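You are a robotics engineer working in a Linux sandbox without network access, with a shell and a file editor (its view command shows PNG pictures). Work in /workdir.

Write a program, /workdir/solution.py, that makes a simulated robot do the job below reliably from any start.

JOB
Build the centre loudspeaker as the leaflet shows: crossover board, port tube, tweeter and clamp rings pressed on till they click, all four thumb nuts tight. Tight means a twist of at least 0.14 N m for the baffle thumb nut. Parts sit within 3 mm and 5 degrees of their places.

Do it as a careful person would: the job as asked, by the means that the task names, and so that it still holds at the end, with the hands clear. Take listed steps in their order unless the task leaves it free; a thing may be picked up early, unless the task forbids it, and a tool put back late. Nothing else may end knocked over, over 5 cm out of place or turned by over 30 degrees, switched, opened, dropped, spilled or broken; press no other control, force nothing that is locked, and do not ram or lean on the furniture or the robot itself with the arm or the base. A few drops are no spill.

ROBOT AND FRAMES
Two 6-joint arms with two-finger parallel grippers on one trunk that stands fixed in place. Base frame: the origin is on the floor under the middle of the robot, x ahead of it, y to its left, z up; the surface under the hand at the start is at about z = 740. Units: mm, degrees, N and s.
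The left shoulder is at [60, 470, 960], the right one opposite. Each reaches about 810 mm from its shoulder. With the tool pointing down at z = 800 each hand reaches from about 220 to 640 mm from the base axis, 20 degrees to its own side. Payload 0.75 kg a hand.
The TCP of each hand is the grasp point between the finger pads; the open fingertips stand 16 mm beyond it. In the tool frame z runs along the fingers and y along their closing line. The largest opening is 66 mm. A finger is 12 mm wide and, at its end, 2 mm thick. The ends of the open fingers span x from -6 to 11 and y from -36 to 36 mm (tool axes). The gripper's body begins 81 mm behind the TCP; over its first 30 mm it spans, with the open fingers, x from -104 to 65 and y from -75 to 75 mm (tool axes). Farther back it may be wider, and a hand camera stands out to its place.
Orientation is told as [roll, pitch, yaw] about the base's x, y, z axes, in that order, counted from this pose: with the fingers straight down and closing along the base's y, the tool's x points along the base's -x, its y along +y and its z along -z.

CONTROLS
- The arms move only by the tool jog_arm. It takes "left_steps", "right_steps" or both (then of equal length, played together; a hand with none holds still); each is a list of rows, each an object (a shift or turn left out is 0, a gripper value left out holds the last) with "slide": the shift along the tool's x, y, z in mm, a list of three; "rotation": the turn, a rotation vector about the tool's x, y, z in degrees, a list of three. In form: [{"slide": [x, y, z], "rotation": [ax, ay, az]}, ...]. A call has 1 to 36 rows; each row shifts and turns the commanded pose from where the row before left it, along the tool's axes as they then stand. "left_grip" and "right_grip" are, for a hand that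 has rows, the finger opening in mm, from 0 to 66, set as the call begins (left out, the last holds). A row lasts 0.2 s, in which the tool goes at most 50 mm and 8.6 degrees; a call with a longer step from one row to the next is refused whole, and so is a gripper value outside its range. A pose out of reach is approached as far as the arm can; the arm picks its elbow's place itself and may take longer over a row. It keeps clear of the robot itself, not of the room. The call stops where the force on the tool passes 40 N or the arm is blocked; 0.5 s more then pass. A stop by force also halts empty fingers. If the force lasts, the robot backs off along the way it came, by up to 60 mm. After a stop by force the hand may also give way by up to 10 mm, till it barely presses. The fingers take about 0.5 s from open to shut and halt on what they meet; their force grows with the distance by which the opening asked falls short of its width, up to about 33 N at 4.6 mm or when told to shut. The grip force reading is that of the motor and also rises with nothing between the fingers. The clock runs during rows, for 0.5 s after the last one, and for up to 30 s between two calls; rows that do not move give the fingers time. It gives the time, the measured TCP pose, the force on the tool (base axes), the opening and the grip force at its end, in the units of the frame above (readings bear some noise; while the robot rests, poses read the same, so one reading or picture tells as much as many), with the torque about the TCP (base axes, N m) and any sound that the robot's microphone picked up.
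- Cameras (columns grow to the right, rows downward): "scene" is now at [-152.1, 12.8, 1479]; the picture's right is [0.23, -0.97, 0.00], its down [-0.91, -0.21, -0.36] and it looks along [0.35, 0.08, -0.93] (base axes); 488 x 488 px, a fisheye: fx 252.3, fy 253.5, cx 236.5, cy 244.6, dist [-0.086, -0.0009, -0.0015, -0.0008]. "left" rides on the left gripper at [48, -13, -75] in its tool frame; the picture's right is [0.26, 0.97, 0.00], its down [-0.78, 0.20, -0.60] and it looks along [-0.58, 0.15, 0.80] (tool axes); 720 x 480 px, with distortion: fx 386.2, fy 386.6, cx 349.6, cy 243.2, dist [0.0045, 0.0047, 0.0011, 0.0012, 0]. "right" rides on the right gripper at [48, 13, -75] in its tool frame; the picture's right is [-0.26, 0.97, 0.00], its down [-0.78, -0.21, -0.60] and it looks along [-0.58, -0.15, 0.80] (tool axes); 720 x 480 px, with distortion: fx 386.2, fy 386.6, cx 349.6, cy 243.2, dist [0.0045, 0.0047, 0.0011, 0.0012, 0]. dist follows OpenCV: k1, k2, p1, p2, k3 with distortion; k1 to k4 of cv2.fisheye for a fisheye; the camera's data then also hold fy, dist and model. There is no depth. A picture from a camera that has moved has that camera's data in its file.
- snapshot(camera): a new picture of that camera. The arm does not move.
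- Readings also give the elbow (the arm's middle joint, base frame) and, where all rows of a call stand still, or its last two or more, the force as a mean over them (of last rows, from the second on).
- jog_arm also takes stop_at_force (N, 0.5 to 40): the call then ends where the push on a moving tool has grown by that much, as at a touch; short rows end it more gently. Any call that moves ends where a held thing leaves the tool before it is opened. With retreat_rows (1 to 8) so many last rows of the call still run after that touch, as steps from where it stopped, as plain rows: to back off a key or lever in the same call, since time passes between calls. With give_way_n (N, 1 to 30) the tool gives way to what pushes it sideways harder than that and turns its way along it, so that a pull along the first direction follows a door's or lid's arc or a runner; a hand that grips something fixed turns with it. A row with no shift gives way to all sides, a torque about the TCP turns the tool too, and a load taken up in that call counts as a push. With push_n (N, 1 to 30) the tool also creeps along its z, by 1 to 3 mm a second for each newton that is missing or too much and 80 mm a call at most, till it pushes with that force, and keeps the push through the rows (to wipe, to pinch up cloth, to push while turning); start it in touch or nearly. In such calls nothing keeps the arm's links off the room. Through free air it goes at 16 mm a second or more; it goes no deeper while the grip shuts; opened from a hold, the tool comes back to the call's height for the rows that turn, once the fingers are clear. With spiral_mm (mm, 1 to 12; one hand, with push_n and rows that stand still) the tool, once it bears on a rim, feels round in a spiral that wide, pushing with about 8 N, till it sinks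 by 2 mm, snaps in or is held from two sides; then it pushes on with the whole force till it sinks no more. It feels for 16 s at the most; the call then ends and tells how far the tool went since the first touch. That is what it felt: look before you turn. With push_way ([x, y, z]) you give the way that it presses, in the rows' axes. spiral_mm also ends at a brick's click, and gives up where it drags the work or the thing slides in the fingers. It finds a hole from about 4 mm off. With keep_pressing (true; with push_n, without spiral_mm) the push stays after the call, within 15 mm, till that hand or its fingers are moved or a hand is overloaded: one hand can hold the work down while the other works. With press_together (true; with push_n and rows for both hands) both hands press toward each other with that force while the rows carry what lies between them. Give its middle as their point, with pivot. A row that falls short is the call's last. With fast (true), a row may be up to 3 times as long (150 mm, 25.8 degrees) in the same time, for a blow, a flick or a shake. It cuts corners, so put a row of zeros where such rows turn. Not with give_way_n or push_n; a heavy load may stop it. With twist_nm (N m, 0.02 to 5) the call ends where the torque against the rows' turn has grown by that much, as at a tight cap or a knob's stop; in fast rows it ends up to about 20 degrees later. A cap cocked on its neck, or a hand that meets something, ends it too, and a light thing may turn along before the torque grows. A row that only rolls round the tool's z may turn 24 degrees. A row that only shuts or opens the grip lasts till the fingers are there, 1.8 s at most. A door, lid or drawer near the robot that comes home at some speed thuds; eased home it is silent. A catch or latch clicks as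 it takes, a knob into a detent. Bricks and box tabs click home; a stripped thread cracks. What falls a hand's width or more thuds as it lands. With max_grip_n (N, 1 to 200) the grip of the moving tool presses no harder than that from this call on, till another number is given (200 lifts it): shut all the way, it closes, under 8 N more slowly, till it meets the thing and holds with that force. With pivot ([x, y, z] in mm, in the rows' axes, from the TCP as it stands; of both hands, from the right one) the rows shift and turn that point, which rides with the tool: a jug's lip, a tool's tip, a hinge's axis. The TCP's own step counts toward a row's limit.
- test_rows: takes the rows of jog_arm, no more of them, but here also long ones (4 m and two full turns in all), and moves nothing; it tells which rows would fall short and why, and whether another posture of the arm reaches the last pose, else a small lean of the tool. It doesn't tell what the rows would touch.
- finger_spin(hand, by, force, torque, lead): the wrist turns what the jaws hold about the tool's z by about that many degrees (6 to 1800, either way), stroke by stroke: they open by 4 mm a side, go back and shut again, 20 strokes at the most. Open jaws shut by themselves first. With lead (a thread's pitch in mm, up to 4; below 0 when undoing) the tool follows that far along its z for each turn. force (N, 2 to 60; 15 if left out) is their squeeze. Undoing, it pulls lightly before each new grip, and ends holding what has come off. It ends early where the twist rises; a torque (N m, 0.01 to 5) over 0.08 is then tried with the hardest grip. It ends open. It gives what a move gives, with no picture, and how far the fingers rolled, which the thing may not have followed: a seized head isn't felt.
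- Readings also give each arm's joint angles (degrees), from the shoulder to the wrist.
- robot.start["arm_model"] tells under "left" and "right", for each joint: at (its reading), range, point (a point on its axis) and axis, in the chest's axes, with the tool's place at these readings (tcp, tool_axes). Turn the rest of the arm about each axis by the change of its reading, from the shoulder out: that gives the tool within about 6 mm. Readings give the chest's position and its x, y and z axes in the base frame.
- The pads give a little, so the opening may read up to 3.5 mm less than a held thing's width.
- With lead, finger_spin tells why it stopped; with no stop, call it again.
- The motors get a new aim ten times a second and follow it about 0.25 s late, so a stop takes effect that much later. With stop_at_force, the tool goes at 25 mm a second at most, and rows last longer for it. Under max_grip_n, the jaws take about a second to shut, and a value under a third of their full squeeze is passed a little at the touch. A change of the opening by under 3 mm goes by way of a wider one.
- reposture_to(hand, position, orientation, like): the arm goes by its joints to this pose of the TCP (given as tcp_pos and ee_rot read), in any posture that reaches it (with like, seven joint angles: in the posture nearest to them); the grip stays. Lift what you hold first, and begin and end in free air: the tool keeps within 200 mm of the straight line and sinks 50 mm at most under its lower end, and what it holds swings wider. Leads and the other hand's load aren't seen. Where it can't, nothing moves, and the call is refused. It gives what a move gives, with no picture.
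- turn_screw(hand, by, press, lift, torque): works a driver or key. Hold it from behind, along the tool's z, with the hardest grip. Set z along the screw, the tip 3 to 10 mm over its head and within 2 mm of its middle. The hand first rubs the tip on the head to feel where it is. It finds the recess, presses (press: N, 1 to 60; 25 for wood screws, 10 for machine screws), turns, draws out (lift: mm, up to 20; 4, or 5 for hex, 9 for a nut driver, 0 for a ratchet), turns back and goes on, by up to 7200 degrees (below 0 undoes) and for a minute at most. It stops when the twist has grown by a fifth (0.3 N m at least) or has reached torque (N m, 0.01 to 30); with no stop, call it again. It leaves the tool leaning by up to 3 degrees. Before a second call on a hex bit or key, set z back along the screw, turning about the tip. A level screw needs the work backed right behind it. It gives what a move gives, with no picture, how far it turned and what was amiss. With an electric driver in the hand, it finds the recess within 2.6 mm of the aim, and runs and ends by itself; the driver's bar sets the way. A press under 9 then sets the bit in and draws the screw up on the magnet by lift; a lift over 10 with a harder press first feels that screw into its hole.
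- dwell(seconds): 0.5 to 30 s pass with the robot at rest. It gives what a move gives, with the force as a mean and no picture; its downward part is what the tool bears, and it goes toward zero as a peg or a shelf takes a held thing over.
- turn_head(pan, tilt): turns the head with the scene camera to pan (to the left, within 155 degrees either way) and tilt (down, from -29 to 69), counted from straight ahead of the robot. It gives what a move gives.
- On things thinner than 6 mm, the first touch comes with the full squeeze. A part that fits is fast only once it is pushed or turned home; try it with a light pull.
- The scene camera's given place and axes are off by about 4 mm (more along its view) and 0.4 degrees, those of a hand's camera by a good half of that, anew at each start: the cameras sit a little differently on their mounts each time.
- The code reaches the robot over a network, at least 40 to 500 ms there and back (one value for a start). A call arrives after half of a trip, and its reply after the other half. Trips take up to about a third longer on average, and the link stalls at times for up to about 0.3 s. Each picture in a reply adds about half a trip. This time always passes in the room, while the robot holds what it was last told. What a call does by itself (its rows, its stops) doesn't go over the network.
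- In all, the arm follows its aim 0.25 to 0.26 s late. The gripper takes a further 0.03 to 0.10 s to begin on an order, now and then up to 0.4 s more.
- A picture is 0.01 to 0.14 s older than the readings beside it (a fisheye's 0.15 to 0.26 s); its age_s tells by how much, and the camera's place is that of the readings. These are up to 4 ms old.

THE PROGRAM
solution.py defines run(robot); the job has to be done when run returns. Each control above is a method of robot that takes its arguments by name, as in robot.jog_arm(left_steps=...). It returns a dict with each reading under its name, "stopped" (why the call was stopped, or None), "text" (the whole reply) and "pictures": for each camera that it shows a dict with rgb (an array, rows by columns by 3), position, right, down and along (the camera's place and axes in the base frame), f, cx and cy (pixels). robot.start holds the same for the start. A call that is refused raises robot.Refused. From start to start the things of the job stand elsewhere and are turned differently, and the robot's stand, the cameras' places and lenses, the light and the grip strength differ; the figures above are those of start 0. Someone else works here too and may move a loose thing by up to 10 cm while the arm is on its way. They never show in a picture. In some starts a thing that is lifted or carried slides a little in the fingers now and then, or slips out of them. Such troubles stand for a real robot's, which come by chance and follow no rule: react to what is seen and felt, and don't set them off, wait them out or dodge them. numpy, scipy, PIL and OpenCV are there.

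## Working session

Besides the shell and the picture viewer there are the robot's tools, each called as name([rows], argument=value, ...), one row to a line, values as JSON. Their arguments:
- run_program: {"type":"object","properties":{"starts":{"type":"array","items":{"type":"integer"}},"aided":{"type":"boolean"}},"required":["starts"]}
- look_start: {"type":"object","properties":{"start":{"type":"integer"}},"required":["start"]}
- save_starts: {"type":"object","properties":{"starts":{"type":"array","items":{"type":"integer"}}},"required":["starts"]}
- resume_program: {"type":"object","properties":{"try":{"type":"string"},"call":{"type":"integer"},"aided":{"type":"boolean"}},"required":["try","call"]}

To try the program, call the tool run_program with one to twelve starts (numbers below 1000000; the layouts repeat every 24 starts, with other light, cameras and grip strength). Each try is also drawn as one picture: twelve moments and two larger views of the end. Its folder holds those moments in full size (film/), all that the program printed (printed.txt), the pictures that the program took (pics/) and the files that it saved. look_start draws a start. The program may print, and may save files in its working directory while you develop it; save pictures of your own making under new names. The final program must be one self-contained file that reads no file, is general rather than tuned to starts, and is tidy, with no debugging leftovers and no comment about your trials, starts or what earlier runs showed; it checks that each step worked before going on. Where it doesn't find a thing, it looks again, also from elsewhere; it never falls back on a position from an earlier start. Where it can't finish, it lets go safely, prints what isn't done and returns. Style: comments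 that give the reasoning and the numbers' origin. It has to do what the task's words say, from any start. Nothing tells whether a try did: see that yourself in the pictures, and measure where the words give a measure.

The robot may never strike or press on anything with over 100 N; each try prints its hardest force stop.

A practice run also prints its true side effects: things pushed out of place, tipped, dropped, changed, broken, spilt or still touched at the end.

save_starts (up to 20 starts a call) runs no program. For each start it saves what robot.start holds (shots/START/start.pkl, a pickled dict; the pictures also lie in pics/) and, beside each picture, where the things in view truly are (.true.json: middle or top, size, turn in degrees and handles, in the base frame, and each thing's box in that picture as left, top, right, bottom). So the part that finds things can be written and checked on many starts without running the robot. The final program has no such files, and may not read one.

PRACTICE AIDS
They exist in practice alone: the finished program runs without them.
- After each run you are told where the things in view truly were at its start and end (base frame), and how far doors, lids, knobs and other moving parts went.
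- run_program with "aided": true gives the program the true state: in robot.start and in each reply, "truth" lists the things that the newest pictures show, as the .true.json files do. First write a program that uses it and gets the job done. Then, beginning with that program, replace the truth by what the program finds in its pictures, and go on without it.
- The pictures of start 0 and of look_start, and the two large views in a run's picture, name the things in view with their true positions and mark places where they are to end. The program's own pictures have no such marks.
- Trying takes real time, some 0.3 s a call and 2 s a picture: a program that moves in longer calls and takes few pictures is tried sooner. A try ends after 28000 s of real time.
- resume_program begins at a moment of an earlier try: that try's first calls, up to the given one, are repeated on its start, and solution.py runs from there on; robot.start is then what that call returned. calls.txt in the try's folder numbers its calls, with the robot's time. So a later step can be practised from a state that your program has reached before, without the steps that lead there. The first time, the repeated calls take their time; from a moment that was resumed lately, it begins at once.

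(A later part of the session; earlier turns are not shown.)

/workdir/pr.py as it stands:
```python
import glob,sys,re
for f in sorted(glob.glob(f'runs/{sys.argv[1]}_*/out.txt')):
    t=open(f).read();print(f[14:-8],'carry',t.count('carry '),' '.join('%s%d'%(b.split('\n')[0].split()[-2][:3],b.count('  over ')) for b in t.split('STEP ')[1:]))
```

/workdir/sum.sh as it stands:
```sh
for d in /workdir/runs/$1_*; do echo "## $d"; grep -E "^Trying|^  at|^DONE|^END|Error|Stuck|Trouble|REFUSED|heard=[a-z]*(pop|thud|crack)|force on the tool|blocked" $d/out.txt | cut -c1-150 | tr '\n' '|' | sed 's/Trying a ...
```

```bash
cd /workdir; cat src/h_world.py; sed -n 1,60p src/d_view.py
```

```text
# ----------------------------------------------------------------------------
# What is known to be on the bench, and finding the parts in pictures.
# ----------------------------------------------------------------------------

CELL = 56.0  # the bench is searched in squares of this size


class Trouble(Exception):
    """Something went wrong that another try may put right."""


class Stuck(Exception):
    """The job cannot go on."""


class Askew(Trouble):
    """A part is in the fingers, but not as it should be."""


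class Lost(Trouble):
    """A part is not where it was believed to be."""

    def __init__(self, part, how):
        super().__init__(f"the {part.name} {how}")
        self.part = part


class Thing:
    def __init__(self, name, shape, pose):
        self.name = name
        self.shape = shape
        self.pose = pose
        self.seat = None  # its pose in the cabinet's frame, once it is fitted

    @property
    def middle(self):
        return apply(self.pose, np.mean(self.shape.bounds, 0))

    def distance(self, points, within=40.0):
        """The least distance of the points from the thing, up to a limit."""
        local = apply(inv(self.pose), points)
        low, high = self.shape.bounds
        local = local[((local > low - within) & (local < high + within)).all(1)]
        return min(self.shape.distance(local).min(), within) if len(local) else within

    def outside(self, points):
        """How far points lie outside the box round the thing, seen from above."""
        frame = levelled(self.pose)
        corners = apply(inv(frame) @ self.pose, grid(*zip(*self.shape.bounds)))
        local = apply(inv(frame), points)
        return np.maximum(corners.min(0) - local, local - corners.max(0))[..., :2].max(-1)


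class Part(Thing):
    def __init__(self, kind, pose):
        super().__init__(kind.name, kind.body, pose)
        self.kind = kind
        self.origin = pose  # where it was last taken from

    @property
    def upright(self):
        return tilt_of(self.pose) < 25


class World:
    def __init__(self):
        self.things = []
        self.trays = []
        self.cabinet = None
        self.edge = None  # a pose on the bench's front edge, x pointing inward

    def parts(self, kind=None):
        return [thing for thing in self.things
                if isinstance(thing, Part) and kind in (None, thing.kind)]

    def loose(self, kind=None):
        return [part for part in self.parts(kind) if part.seat is None]

    def fitted(self, kind=None):
        return [part for part in self.parts(kind) if part.seat is not None]

    def clearance(self, points, but=(), within=40.0):
        """The least distance of the points from the table and the things."""
        return min([points[:, 2].min() - TABLE, within]
                   + [thing.distance(points, within) for thing in self.things
                      if thing not in but])

    def cover(self, *but):
        """The things that may hide another one, as View takes them."""
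        return [(thing.shape, thing.pose) for thing in self.things
                if thing not in but and thing not in self.trays]

    def ground(self, places):
        """The points on which parts would rest at some places."""
        points = np.c_[np.asarray(places)[:, :2], np.full(len(places), TABLE)]
        for tray in self.trays:
            points[tray.outside(points) < 0, 2] += TRAY_FLOOR
        points[self.cabinet.outside(points) < -4, 2] += FRONT if self.fitted(BAFFLE) else FLOOR
        return points

    def inboard(self, points):
        """How far points lie from the bench's front edge."""
        return apply(inv(self.edge), points)[..., 0]

    def cells(self, centre=(520, -20), radius=640):
        """The squares round a place, by default all that a hand can reach."""
        steps = np.arange(-(radius // CELL), radius // CELL + 1) * CELL
        cells = self.ground(centre[:2] + grid(steps, steps))
        return cells[(norm(cells[:, :2] - centre[:2]) <= radius)
                     & (self.inboard(cells) > -CELL / 2) & (distances(cells).min(0) < 810)]

    def guesses(self, kind, views, cells, tips, by_colour):
        """Likely poses of a kind of part in some cells, the likeliest first."""
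        stances = [rz(yaw) @ lying(kind, tip) for tip in tips
                   for yaw in range(0, kind.period or (360 if tip % 180 else 1),
                                    30 if tip else 10)]
        spots = grid(*[span(-CELL / 2, CELL / 2, 3)] * 2)
        cover, found = self.cover(), []
        corners = (cells[:, None] + grid(*[(-CELL * 0.8, 0, CELL * 0.8)] * 2, [kind.top]))
        details = np.array([view.detail(corners.reshape(-1, 3), cover).reshape(-1, 9)
                            for view in views])
        for cell, detail in zip(cells, (details.mean(2) * (details > 0).mean(2) ** 2).T):
            places = self.ground(cell[:2] + spots)
            steps = np.c_[places - cell, np.zeros((len(spots), 3))]
            looks = 2 * (self.inboard(places) < 0)
            for view in (views[n] for n in np.argsort(-detail)[:6] if detail[n]):
                # Each place is judged in the two best pictures that show it.
                open_to_view = (looks < 2) & view.shows(places + EZ * kind.top * 0.7, cover)
                looks += open_to_view
                for stance in stances * bool(open_to_view.any()):
                    pose, some = shift(*cell) @ stance, steps[open_to_view]
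                    if by_colour:
                        some = some[view.painted(
                            apply(pose, kind.face) + some[:, None, :3],
                            kind.paint).mean(1) > 0.55]
                    if len(some):
                        scores = view.rank(kind.shape, pose, some, blur=1.3, most=90,
                                           full=0.025)
                        found.append((scores.max(), moved(pose, some[scores.argmax()])))
        poses = []
        for _, pose in sorted(found, key=lambda guess: -guess[0]):
            if all(norm(pose[:3, 3] - other[:3, 3]) > 12
                   or abs(tilt_of(pose) - tilt_of(other)) > 10 for other in poses):
                poses.append(pose)
            if len(poses) == (4 + 2 * len(kind.seats)) * len(tips):
                break
        return poses

    def sightings(self, kind, views, cells, tips=(0,), by_colour=True):
        """Fits of what may be parts of a kind, the best first."""
        return sorted((fit_in_all(views, kind.shape, pose, leeway(kind, pose, 2.5),
                                  self.cover())
                       for pose in self.guesses(kind, views, cells, tips, by_colour)),
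                      key=lambda fit: -fit.share)

    def brass_spots(self, views, cells):
        """The middles of patches of brass, about a nut's size, in some cells."""
        spots = []
        for view in views:
            mask = np.uint8(brassy(tints(view.rgb) / view.wood) & view.free)
            *_, boxes, centres = cv2.connectedComponentsWithStats(
                cv2.morphologyEx(mask, cv2.MORPH_OPEN, np.ones((3, 3))))
            for box, centre in zip(boxes[1:], centres[1:]):
                spot = view.on_level(centre, TABLE + FRONT + 7)
                for _ in range(2):
                    spot = view.on_level(centre, self.ground(spot)[0, 2] + 7)
                size = box[2:4] / view.focal * apply(inv(view.camera), spot[0])[2]
                if (size.min() > 12 and size.max() < 45 and norm(cells - spot).min() < 2 * CELL
                        and all(norm(spot[0] - other) > 8 for other in spots)):
                    spots.append(spot[0])
        return spots

    def nuts_at(self, views, spot):
        """For each way a nut can lie, how well it covers the brass at a spot, and its pose.

        A nut has too few edges to tell it from a shadow or a plug by them.
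        """
        foot, cover = shift(*self.ground([spot])[0]), self.cover(*self.parts(NUT))
        details = [view.detail(spot + around(9, 0), cover).min() for view in views]
        patches = [BrassPatch(views[n], spot) for n in np.argsort(details)[-3:]
                   if details[n] > 0.6 * max(details)]
        if not any(patch.brass.any() for patch in patches):
            return [(0.0, foot)]

        def in_all(stance):
            overlaps, poses = zip(*(patch.cover_with(foot @ stance) for patch in patches))
            return np.mean(overlaps), np.average(poses, axis=0, weights=overlaps)

        return [max((in_all(rz(yaw) @ lying(NUT, tip))
                     for yaw in range(0, 360 if tip % 180 else 1, 10)),
                    key=lambda found: found[0]) for tip in (0, *NUT.tips)]


def brassy(tints):
    """Brass has less blue than wood and more green than orange; glare pales it."""
    green, blue = tints[..., 1], tints[..., 2]
    return (blue < 0.82 + 1.8 * np.maximum(green - 1, 0)) & (green > 0.77) & (green < 1.35)


class BrassPatch:
    """The brass that a picture shows at a spot, on a sheet that faces the camera."""

    def __init__(self, view, spot):
        self.eye, self.ray = view.camera[:3, 3], view.camera[:3, 3] - spot
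        across = span(-24, 24, 0.8)
        self.points = spot + grid(across, across) @ rot(swing(EZ, self.ray))[:3, :2].T
        sheet = np.uint8(brassy(view.tints_at(self.points))).reshape(len(across), -1)
        middle = [outline for outline in cv2.findContours(
            sheet, cv2.RETR_EXTERNAL, cv2.CHAIN_APPROX_NONE)[0]
            if cv2.pointPolygonTest(outline, [len(across) / 2] * 2, True) > -4]
        self.brass = cv2.drawContours(0 * sheet, middle, -1, 1, cv2.FILLED).ravel() > 0

    def cover_with(self, pose):
        """Slide a nut onto the brass; returns their overlap and the nut's pose."""
        if not self.brass.any():
            return 0.0, pose
        for _ in range(2):
            covered = NUT.body.hides(apply(inv(pose), 2 * self.points - self.eye),
                                     apply(inv(pose), self.eye), 0)
            step = self.points[self.brass].mean(0) - self.points[covered].mean(0)
            pose = shift(*step - self.ray * step[2] / self.ray[2]) @ pose
        return (covered & self.brass).sum() / (covered | self.brass).sum(), pose


def lying(kind, tip):
    """The pose of a part that is tipped by an angle and rests on the origin."""
    middle = apply(ry(tip), EZ * kind.top / 2)
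    lowest = apply(ry(tip), kind.body.samples[:, :3])[:, 2].min() if tip else 0
    return shift(-middle[0], 0, -lowest) @ ry(tip)


def leeway(kind, pose, aside, height=0.7, tilt=0.2):
    """How far a part may be from a pose; a round one's own turn is no matter."""
    turns = kind.period or 20 < tilt_of(pose) < 160
    return aside, aside, height, tilt, tilt, 2 * aside if turns else 0.01


def placed(places, points):
    """Points of a thing for many of its places (x, y, yaw) at once."""
    points = np.asarray(points, float)
    flat = (places[:, :1] + 1j * places[:, 1:2] + np.exp(1j * np.radians(places[:, 2:]))
            * (points[:, 0] + 1j * points[:, 1]))
    return np.stack([flat.real, flat.imag, np.full(flat.shape, TABLE)], -1)


def place_of(pose):
    return np.array([*pose[:2, 3], heading(pose[:, 0])])


def pose_of(place):
    return flat_pose(*place[:2], TABLE, place[2])


# ----------------------------------------------------------------------------
# Pictures, and fitting a shape's edges to them.
# ----------------------------------------------------------------------------

# An edge is taken to be found to within a third of a pixel, but neighbouring
# samples share their errors; this larger spread keeps fits from being too sure.
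EDGE_PX = 1.0
SLOPE_UNIT = 0.002  # contrasts are kept as bytes, in this unit
# Steps to try, in standard deviations; the first is no step at all.
SCATTER = np.vstack([np.zeros(6), np.random.default_rng(0).normal(0, 1.2, (1500, 6))])


class Fit:
    """A fitted pose, with what the picture says about it."""

    def __init__(self, pose, sureness=np.zeros((6, 6)), count=0, tried=0):
        self.pose = pose
        self.sureness = sureness  # information on moved(pose, step)
        self.count = count  # the edge samples that matched
        self.tried = tried  # and all those in view
        self.share = count / max(tried, 1)

    def good(self, share=0.5, count=30):
        return self.share >= share and self.count >= count


class View:
    """One picture, with the pose that its camera is believed to have had."""

    def __init__(self, picture, camera=None):
        self.rgb = cv2.GaussianBlur(np.ascontiguousarray(picture["rgb"]), (0, 0), 0.7)
        self.size = np.array(self.rgb.shape[1::-1])
        self.focal = np.array([picture["f"], picture.get("fy", picture["f"])])
        self.centre = np.array([picture["cx"], picture["cy"]])
        self.lens = np.asarray(picture.get("dist", np.zeros(5)), float)
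        self.fisheye = picture.get("model") == "fisheye"
        self.given = shift(*picture["position"])
        self.given[:3, :3] = Rotation.from_matrix(np.column_stack(
            [picture[axis] for axis in ("right", "down", "along")])).as_matrix()
        self.camera = self.given if camera is None else camera
        self.free = np.ones(self.rgb.shape[:2], bool)  # not behind the fingers
        self.wood = np.ones(3)  # the tints of the bench in this camera

    def pixels(self, local):
        """Pixels of points given in the camera's frame."""
        flat = local[..., :2] / np.maximum(local[..., 2:], 1.0)
        square = (flat ** 2).sum(-1, keepdims=True)
        if self.fisheye:
            radius = np.sqrt(square) + 1e-9
            angle = np.arctan(radius)
            flat = flat / radius * angle * np.polyval(
                np.r_[self.lens[3::-1], 1.0], angle ** 2)
        else:
            skew = self.lens[3:1:-1]
            square = np.minimum(square, 9.0)
            flat = (flat * (1 + square * (self.lens[0] + self.lens[1] * square)
                            + 2 * np.clip(flat @ skew, -0.1, 0.1)[..., None])
                    + square * skew)
        return flat * self.focal + self.centre
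```

```bash
cd /workdir; cp -r src bak/src6; python3 pr.py 021; sh sum.sh 021 500; sed -n 60,302p src/d_view.py
```

```text
1 carry 11 boa5 bra2 pad1 pad1 baf1 nut1 nut2 nut1 nut0
13 carry 14 boa1 bra1 pad1 pad1 baf1 nut1 nut1 nut2 nut0
2 carry 6 boa1 bra11 pad1 pad1 baf2 nut4 nut1 nut2 nut1 twe1 tub1 woo37
20 carry 2 boa13 bra1 pad1 pad1 baf1 nut0
4 carry 6 boa1 bra1 pad1 pad1 baf1 nut1 nut6 nut1 nut3 twe1 tub1 woo12
8 carry 8 boa1 bra2 pad1 pad1 baf1 nut4 nut3 nut0
## /workdir/runs/021_start1
the thumb nut is no longer where it lay. @ 734|the thumb nut is no longer where it lay. @ 758|the thumb nut is no longer where it lay. @ 784|the thumb nut is no longer where it lay. @ 802|the thumb nut is no longer where it lay. @ 863|the thumb nut is no longer where it lay. @ 879|    raise Stuck(trouble)|<run_path>.Stuck: the thumb nut is no longer where it lay|END calls 879 MB 311 real 1824 cpu 263|

STEP thumb nut 731
## /workdir/runs/021_start13
the thumb nut is no longer where it lay. @ 556|the thumb nut is no longer where it lay. @ 705|the thumb nut is no longer where it lay. @ 738|the thumb nut is no longer where it lay. @ 756|the thumb nut is no longer where it lay. @ 802|the thumb nut is no longer where it lay. @ 822|the thumb nut is no longer where it lay. @ 856|    raise Stuck(trouble)|<run_path>.Stuck: the thumb nut is no longer where it lay|END calls 856 MB 290 real 1789 cpu 227|

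STEP thumb nut 702
## /workdir/runs/021_start2
the woofer is not to be seen in its place. @ 929|the woofer has turned too far in the fingers. @ 1041|the woofer has turned too far in the fingers. @ 1134|the woofer has turned too far in the fingers. @ 1214|the woofer has turned too far in the fingers. @ 1271|the woofer has turned too far in the fingers. @ 1356|    raise Stuck(trouble)|<run_path>.Stuck: the woofer has turned too far in the fingers|END calls 1356 MB 304 real 2258 cpu 179|

STEP woofer 902
## /workdir/runs/021_start20
the crossover board does not go in. @ 375|the fingers did not get the thumb nut. @ 538|the fingers did not get the thumb nut. @ 550|the fingers did not get the thumb nut. @ 562|the fingers did not get the thumb nut. @ 574|the fingers did not get the thumb nut. @ 586|the fingers did not get the thumb nut. @ 598|    raise Stuck(trouble)|<run_path>.Stuck: the fingers did not get the thumb nut|END calls 598 MB 377 real 1171 cpu 273|

STEP thumb nut 526
## /workdir/runs/021_start4
  [715] jog_arm stopped=stopped in row 2 (left hand): the force on the tool passed its limit at 40 N (the readings are from after the  heard=None|the woofer slipped out of the fingers. @ 955|the woofer is not to be seen in its place. @ 988|  [1065] jog_arm stopped=stopped in row 5 (left hand): the force on the tool passed its limit at 45 N (the readings are from after the  heard=None|the woofer sits askew in the fingers. @ 1068|the woofer has turned too far in the fingers. @ 1119|  [1159] jog_ar

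STEP woofer 925
## /workdir/runs/021_start8
the crossover board is no longer where it lay. @ 270|  [492] jog_arm stopped=stopped in row 3 (right hand): the force on the tool passed its limit at 40 N (the readings are from after the heard=None|  [494] jog_arm stopped=stopped in row 4 (right hand): the force on the tool passed its limit at 40 N (the readings are from after the heard=None|  [496] jog_arm stopped=stopped in row 4 (right hand): the force on the tool passed its limit at 40 N (the readings are from after the heard=None|the thumb

STEP thumb nut 708

    def project(self, points):
        return self.pixels(apply(inv(self.camera), points))

    def on_level(self, pixels, z):
        """Where the rays through pixels of a hand camera meet a level plane."""
        matrix = np.diag(np.r_[self.focal, 1.0])
        matrix[:2, 2] = self.centre
        flat = cv2.undistortPoints(np.reshape(pixels, (-1, 1, 2)).astype(float),
                                   matrix, self.lens)[:, 0]
        rays = np.c_[flat, np.ones(len(flat))] @ self.camera[:3, :3].T
        eye = self.camera[:3, 3]
        return eye + rays * (z - eye[2]) / np.minimum(rays[:, 2:], -1e-3)

    def sees(self, pixels, border=3):
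        """Which pixels are in the picture and clear of the fingers."""
        inside = ((pixels > border) & (pixels < self.size - 1 - border)).all(-1)
        index = np.clip(pixels + 0.5, 0, self.size - 1).astype(int)
        return inside & self.free[index[..., 1], index[..., 0]]

    def shows(self, points, cover=()):
        """Which points are in plain sight; cover holds (shape, pose) pairs."""
        seen = self.sees(self.project(points))
        for shape, pose in cover:
            if seen.any():
                seen[seen] = ~shape.hides(apply(inv(pose), points[seen]),
                                          apply(inv(pose), self.camera[:3, 3]), 1.5)
        return seen

    def detail(self, points, cover=()):
        """Pixels to a level millimetre at points; 0 where they are not seen."""
        ray = self.camera[:3, 3] - points
        return self.shows(points, cover) * self.focal[0] * ray[:, 2] / norm(ray) ** 2

    def tints_at(self, points):
        """The tints that points show, as multiples of those of the bench."""
        index = np.clip(self.project(points) + 0.5, 0, self.size - 1).astype(int)
        return tints(self.rgb[index[..., 1], index[..., 0]]) / self.wood

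    def painted(self, points, paint):
        """Which points show tints between the bounds of paint."""
        here = self.tints_at(points)
        return ((here >= paint[0]) & (here <= paint[1])).all(-1)

    def visible(self, shape, pose, cover=()):
        """The edge samples of a shape that are in plain sight."""
        rows = shape.edges(apply(inv(pose), self.camera[:3, 3]))
        return rows[self.shows(apply(pose, rows[:, :3]), cover)] if cover else rows

    def outline(self, rows, pose):
        """Pixels of edge samples, and their outward normals in the picture."""
        here = self.project(apply(pose, rows[:, :3]))
        along, out = (self.project(apply(pose, rows[:, :3] + 0.1 * way)) - here
                      for way in (rows[:, 3:6], rows[:, 6:9]))
        normal = unit(along[:, ::-1] * (1, -1))
        return here, normal * np.where((normal * out).sum(1) < 0, -1, 1)[:, None]

    @functools.lru_cache(maxsize=30)
    def slopes(self, blur):
        """The contrast of each colour along the rows and along the columns."""
        soft = cv2.GaussianBlur(self.rgb.astype(np.float32), (0, 0), blur)
        both = cv2.merge([cv2.Sobel(soft, -1, *way) for way in ((1, 0), (0, 1))])
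        both *= blur / 8 / SLOPE_UNIT / (soft @ np.float32(DARK) + 25)[..., None]
        return np.clip(both.round(), -127, 127).astype(np.int8).reshape(-1, 6)

    def rank(self, shape, pose, steps, about=None, blur=2.0, cover=(), most=250,
             full=0.08):
        """How well a shape's edges lie on the picture's, after each step.

        Up to most samples are tried; a contrast of full counts fully.
        """
        rows = self.visible(shape, pose, cover)
        rows = rows[::len(rows) // most + 1]
        if not len(rows):
            return np.zeros(len(steps))
        normal = self.outline(rows, pose)[1].astype(np.float32) * SLOPE_UNIT
        about = pose[:3, 3] if about is None else about
        arms = apply(pose, rows[:, :3]) - about
        scores = []
        for some in np.array_split(steps, len(steps) // 500 + 1):
            turns = Rotation.from_rotvec(some[:, 3:], degrees=True).as_matrix()
            pixels = self.project(arms @ turns.transpose(0, 2, 1)
                                  + about + some[:, None, :3])
            seen = self.sees(pixels)
            index = np.clip(pixels + 0.5, 0, self.size - 1).astype(int)
            slope = self.slopes(blur).take(index[..., 1] * self.size[0] + index[..., 0], 0)
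            slope = slope[..., :3] * normal[:, :1] + slope[..., 3:] * normal[:, 1:]
            strength = np.clip(response(slope, rows[:, 9:12]) / full, -0.3, 1)
            # A few samples that happen to lie on edges are no evidence.
            scores.append((strength * seen).sum(1)
                          / (seen.sum(1) + 0.15 * len(rows)))
        return np.concatenate(scores)

    def search(self, shape, pose, steps, about=None, blur=2.0, cover=()):
        """The pose after the step that ranks best, and its score."""
        about = pose[:3, 3] if about is None else about
        scores = self.rank(shape, pose, steps, about, blur, cover)
        return motion(steps[scores.argmax()], about) @ pose, scores.max()

    def scan(self, shape, z, xs, ys, yaws):
        """The best fit of a large, level thing anywhere in a region."""
        middle = np.mean(xs), np.mean(ys)
        steps = grid(span(*xs, 10) - middle[0], span(*ys, 10) - middle[1], *[[0]] * 4)
        pose, _ = max((self.search(shape, flat_pose(*middle, z, yaw), steps, blur=1.3)
                       for yaw in span(*yaws, 5)), key=lambda found: found[1])
        return self.locate(shape, pose, (6, 6, 0.1, 0.01, 0.01, 2))

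    def locate(self, shape, pose, spread, cover=(), tries=3):
        """Fit a shape that may be too far off for its edges to be matched.

        Poses drawn from its spread are ranked on a blurred picture, then
        ever closer round the best ones on a sharper picture.
        """
        doubt = covariance(spread)
        steps = SCATTER @ np.linalg.cholesky(doubt).T
        points = apply(pose, self.visible(shape, pose, cover)[:, :3])
        points = points[self.sees(self.project(points))]
        if len(points) < 8:
            return Fit(pose)
        astray = np.mean([norm(self.project(apply(motion(step, pose[:3, 3]), points))
                               - self.project(points)) for step in steps[:30]])
        blur = 4.0 if astray > 15 else 2.0
        scores = self.rank(shape, pose, steps[:int(100 + 8 * astray ** 2)],
                           blur=blur, cover=cover)
        fits = []
        for step in steps[np.argsort(-scores)[:tries]]:
            guess = moved(pose, step)
            for pixels, blur in ((6, 2.0), (2, 1.3)):
                if astray > 1.5 * pixels:
                    guess, _ = self.search(shape, guess, steps[:400] * pixels / astray,
                                           blur=blur, cover=cover)
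            fits.append(self.fit(shape, guess, doubt, cover, pose, (5, 3, 3, 2, 2)))
        return max(fits, key=lambda fit: fit.share * fit.count ** 0.3)

    def match(self, pixels, normal, colour, reach):
        """Offsets along the normals to the likeliest edges, and their worth."""
        steps = np.arange(-reach - 2, reach + 3)
        profile = 0
        for aside in (-1, 0, 1):
            where = (pixels + aside * normal[:, ::-1] * (1, -1))[:, None] \
                + steps[:, None] * normal[:, None]
            profile = profile + cv2.remap(
                self.rgb, where.astype(np.float32), None, cv2.INTER_LINEAR,
                borderMode=cv2.BORDER_REPLICATE) / 3
        slope = response((profile[:, 2:] - profile[:, :-2]) / 2, colour[:, None])
        before, here, after = slope[:, :-2], slope[:, 1:-1], slope[:, 2:]
        # The grain of the wood stays under a contrast of about 1 % a pixel.
        contrast = here / (profile[:, 2:-2].mean(2) + 25)
        offsets = steps[2:-2] + 0.5 * (before - after) / np.minimum(
            before - 2 * here + after, -1e-6)
        worth = np.clip((contrast - 0.008) / 0.03, 0, 1)
        worth *= (here >= before) & (here > after) & self.sees(
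            pixels[:, None] + steps[2:-2, None] * normal[:, None])
        liking = (worth * np.clip(contrast, 0, 0.15) ** 0.5
                  / (1 + (1.5 * steps[2:-2] / reach) ** 2))
        best = np.arange(len(pixels)), liking.argmax(1)
        return np.where(worth[best] > 0, offsets[best], 0), worth[best]

    def fit(self, shape, pose, spread, cover=(), prior=None,
            reaches=(8, 5, 3, 2, 2)):
        """Move a shape until its edges lie on those in the picture.

        spread tells how far the pose may be from prior: six standard
        deviations or a covariance, of a step as moved() takes it.
        """
        prior = pose if prior is None else prior
        pull = np.linalg.inv(covariance(spread))
        result = Fit(pose)
        for reach in reaches:
            rows = self.visible(shape, pose, cover)
            pixels, normal = self.outline(rows, pose)
            seen = self.sees(pixels)
            if seen.sum() < 8:
                return Fit(pose)
            rows, pixels, normal = rows[seen], pixels[seen], normal[seen]
            offsets, worth = self.match(pixels, normal, rows[:, 9:12], reach)
            points = apply(pose, rows[:, :3])
            by_shift = np.stack(
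                [((self.project(points + 0.1 * axis) - pixels) * normal).sum(1)
                 for axis in np.eye(3)], 1) / 0.1
            slopes = np.c_[by_shift,
                           np.radians(np.cross(points - pose[:3, 3], by_shift))]
            back, step = difference(prior, pose), np.zeros(6)
            for width in np.array([0.8, 0.5, 0.35, 0.3, 0.3]) * reach:
                left = offsets - slopes @ step
                weight = worth / (1 + (left / width) ** 2) ** 1.5 / EDGE_PX ** 2
                sureness = slopes.T @ (slopes * weight[:, None])
                step = np.linalg.solve(
                    sureness + pull, slopes.T @ (weight * offsets) + pull @ back)
            pose = moved(pose, step)
            hit = (worth > 0.15) & (np.abs(offsets - slopes @ step) < 1.2)
            result = Fit(pose, sureness, int(hit.sum()), len(hit))
        return result


def tints(colours):
    """Brightness, green over red and blue over red."""
    return np.concatenate([colours.mean(-1, keepdims=True),
                           colours[..., 1:] / (colours[..., :1] + 1.0)], -1)


def wood_in(views):
    """The tints of the bench: it is most of what is both bright and warm."""
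    some = tints(np.vstack([view.rgb[::8, ::8][view.free[::8, ::8]] for view in views]))
    return np.median(some[(some[:, 2] < 0.78)
                          & (some[:, 0] > np.percentile(some[:, 0], 45))], axis=0)


def fit_in_all(views, shape, pose, spread, cover=(), most=4):
    """One pose for a shape from the pictures that show it best."""
    def worth(view):
        rows = shape.edges(apply(inv(pose), view.camera[:3, 3]))
        detail = view.detail(apply(pose, rows[::3, :3]), cover)
        return detail.mean() * (detail > 0).mean()

    ranked = sorted(((worth(view), view) for view in views), key=lambda pair: -pair[0])
    fits = [view.locate(shape, pose, spread, cover, tries=1)
            for value, view in ranked[:most] if value > 0.45 * ranked[0][0]]
    fits = [fit for fit in fits if fit.count]
    if not fits:
        return Fit(pose)
    matrix, pull = np.linalg.inv(covariance(spread)) / 100, np.zeros(6)
    for fit in fits:
        # The cameras' own poses are good to a millimetre and a tenth of a degree.
        weight = fit.share ** 6 * np.linalg.inv(
            np.linalg.inv(fit.sureness + np.linalg.inv(covariance(spread)))
            + covariance((1, 1, 1, 0.1, 0.1, 0.1)))
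        matrix, pull = matrix + weight, pull + weight @ difference(fit.pose, pose)
    return Fit(moved(pose, np.linalg.solve(matrix, pull)), matrix,
               sum(fit.count for fit in fits), 8 + sum(fit.tried for fit in fits))


def response(slope, colour):
    """Strength of colour slopes in the sense that their edges should have."""
    return np.where(colour.any(-1), (slope * colour).sum(-1),
                    np.sqrt((slope ** 2).mean(-1)))


def covariance(spread):
    spread = np.asarray(spread, float)
    return np.diag(spread ** 2) if spread.ndim == 1 else spread
```

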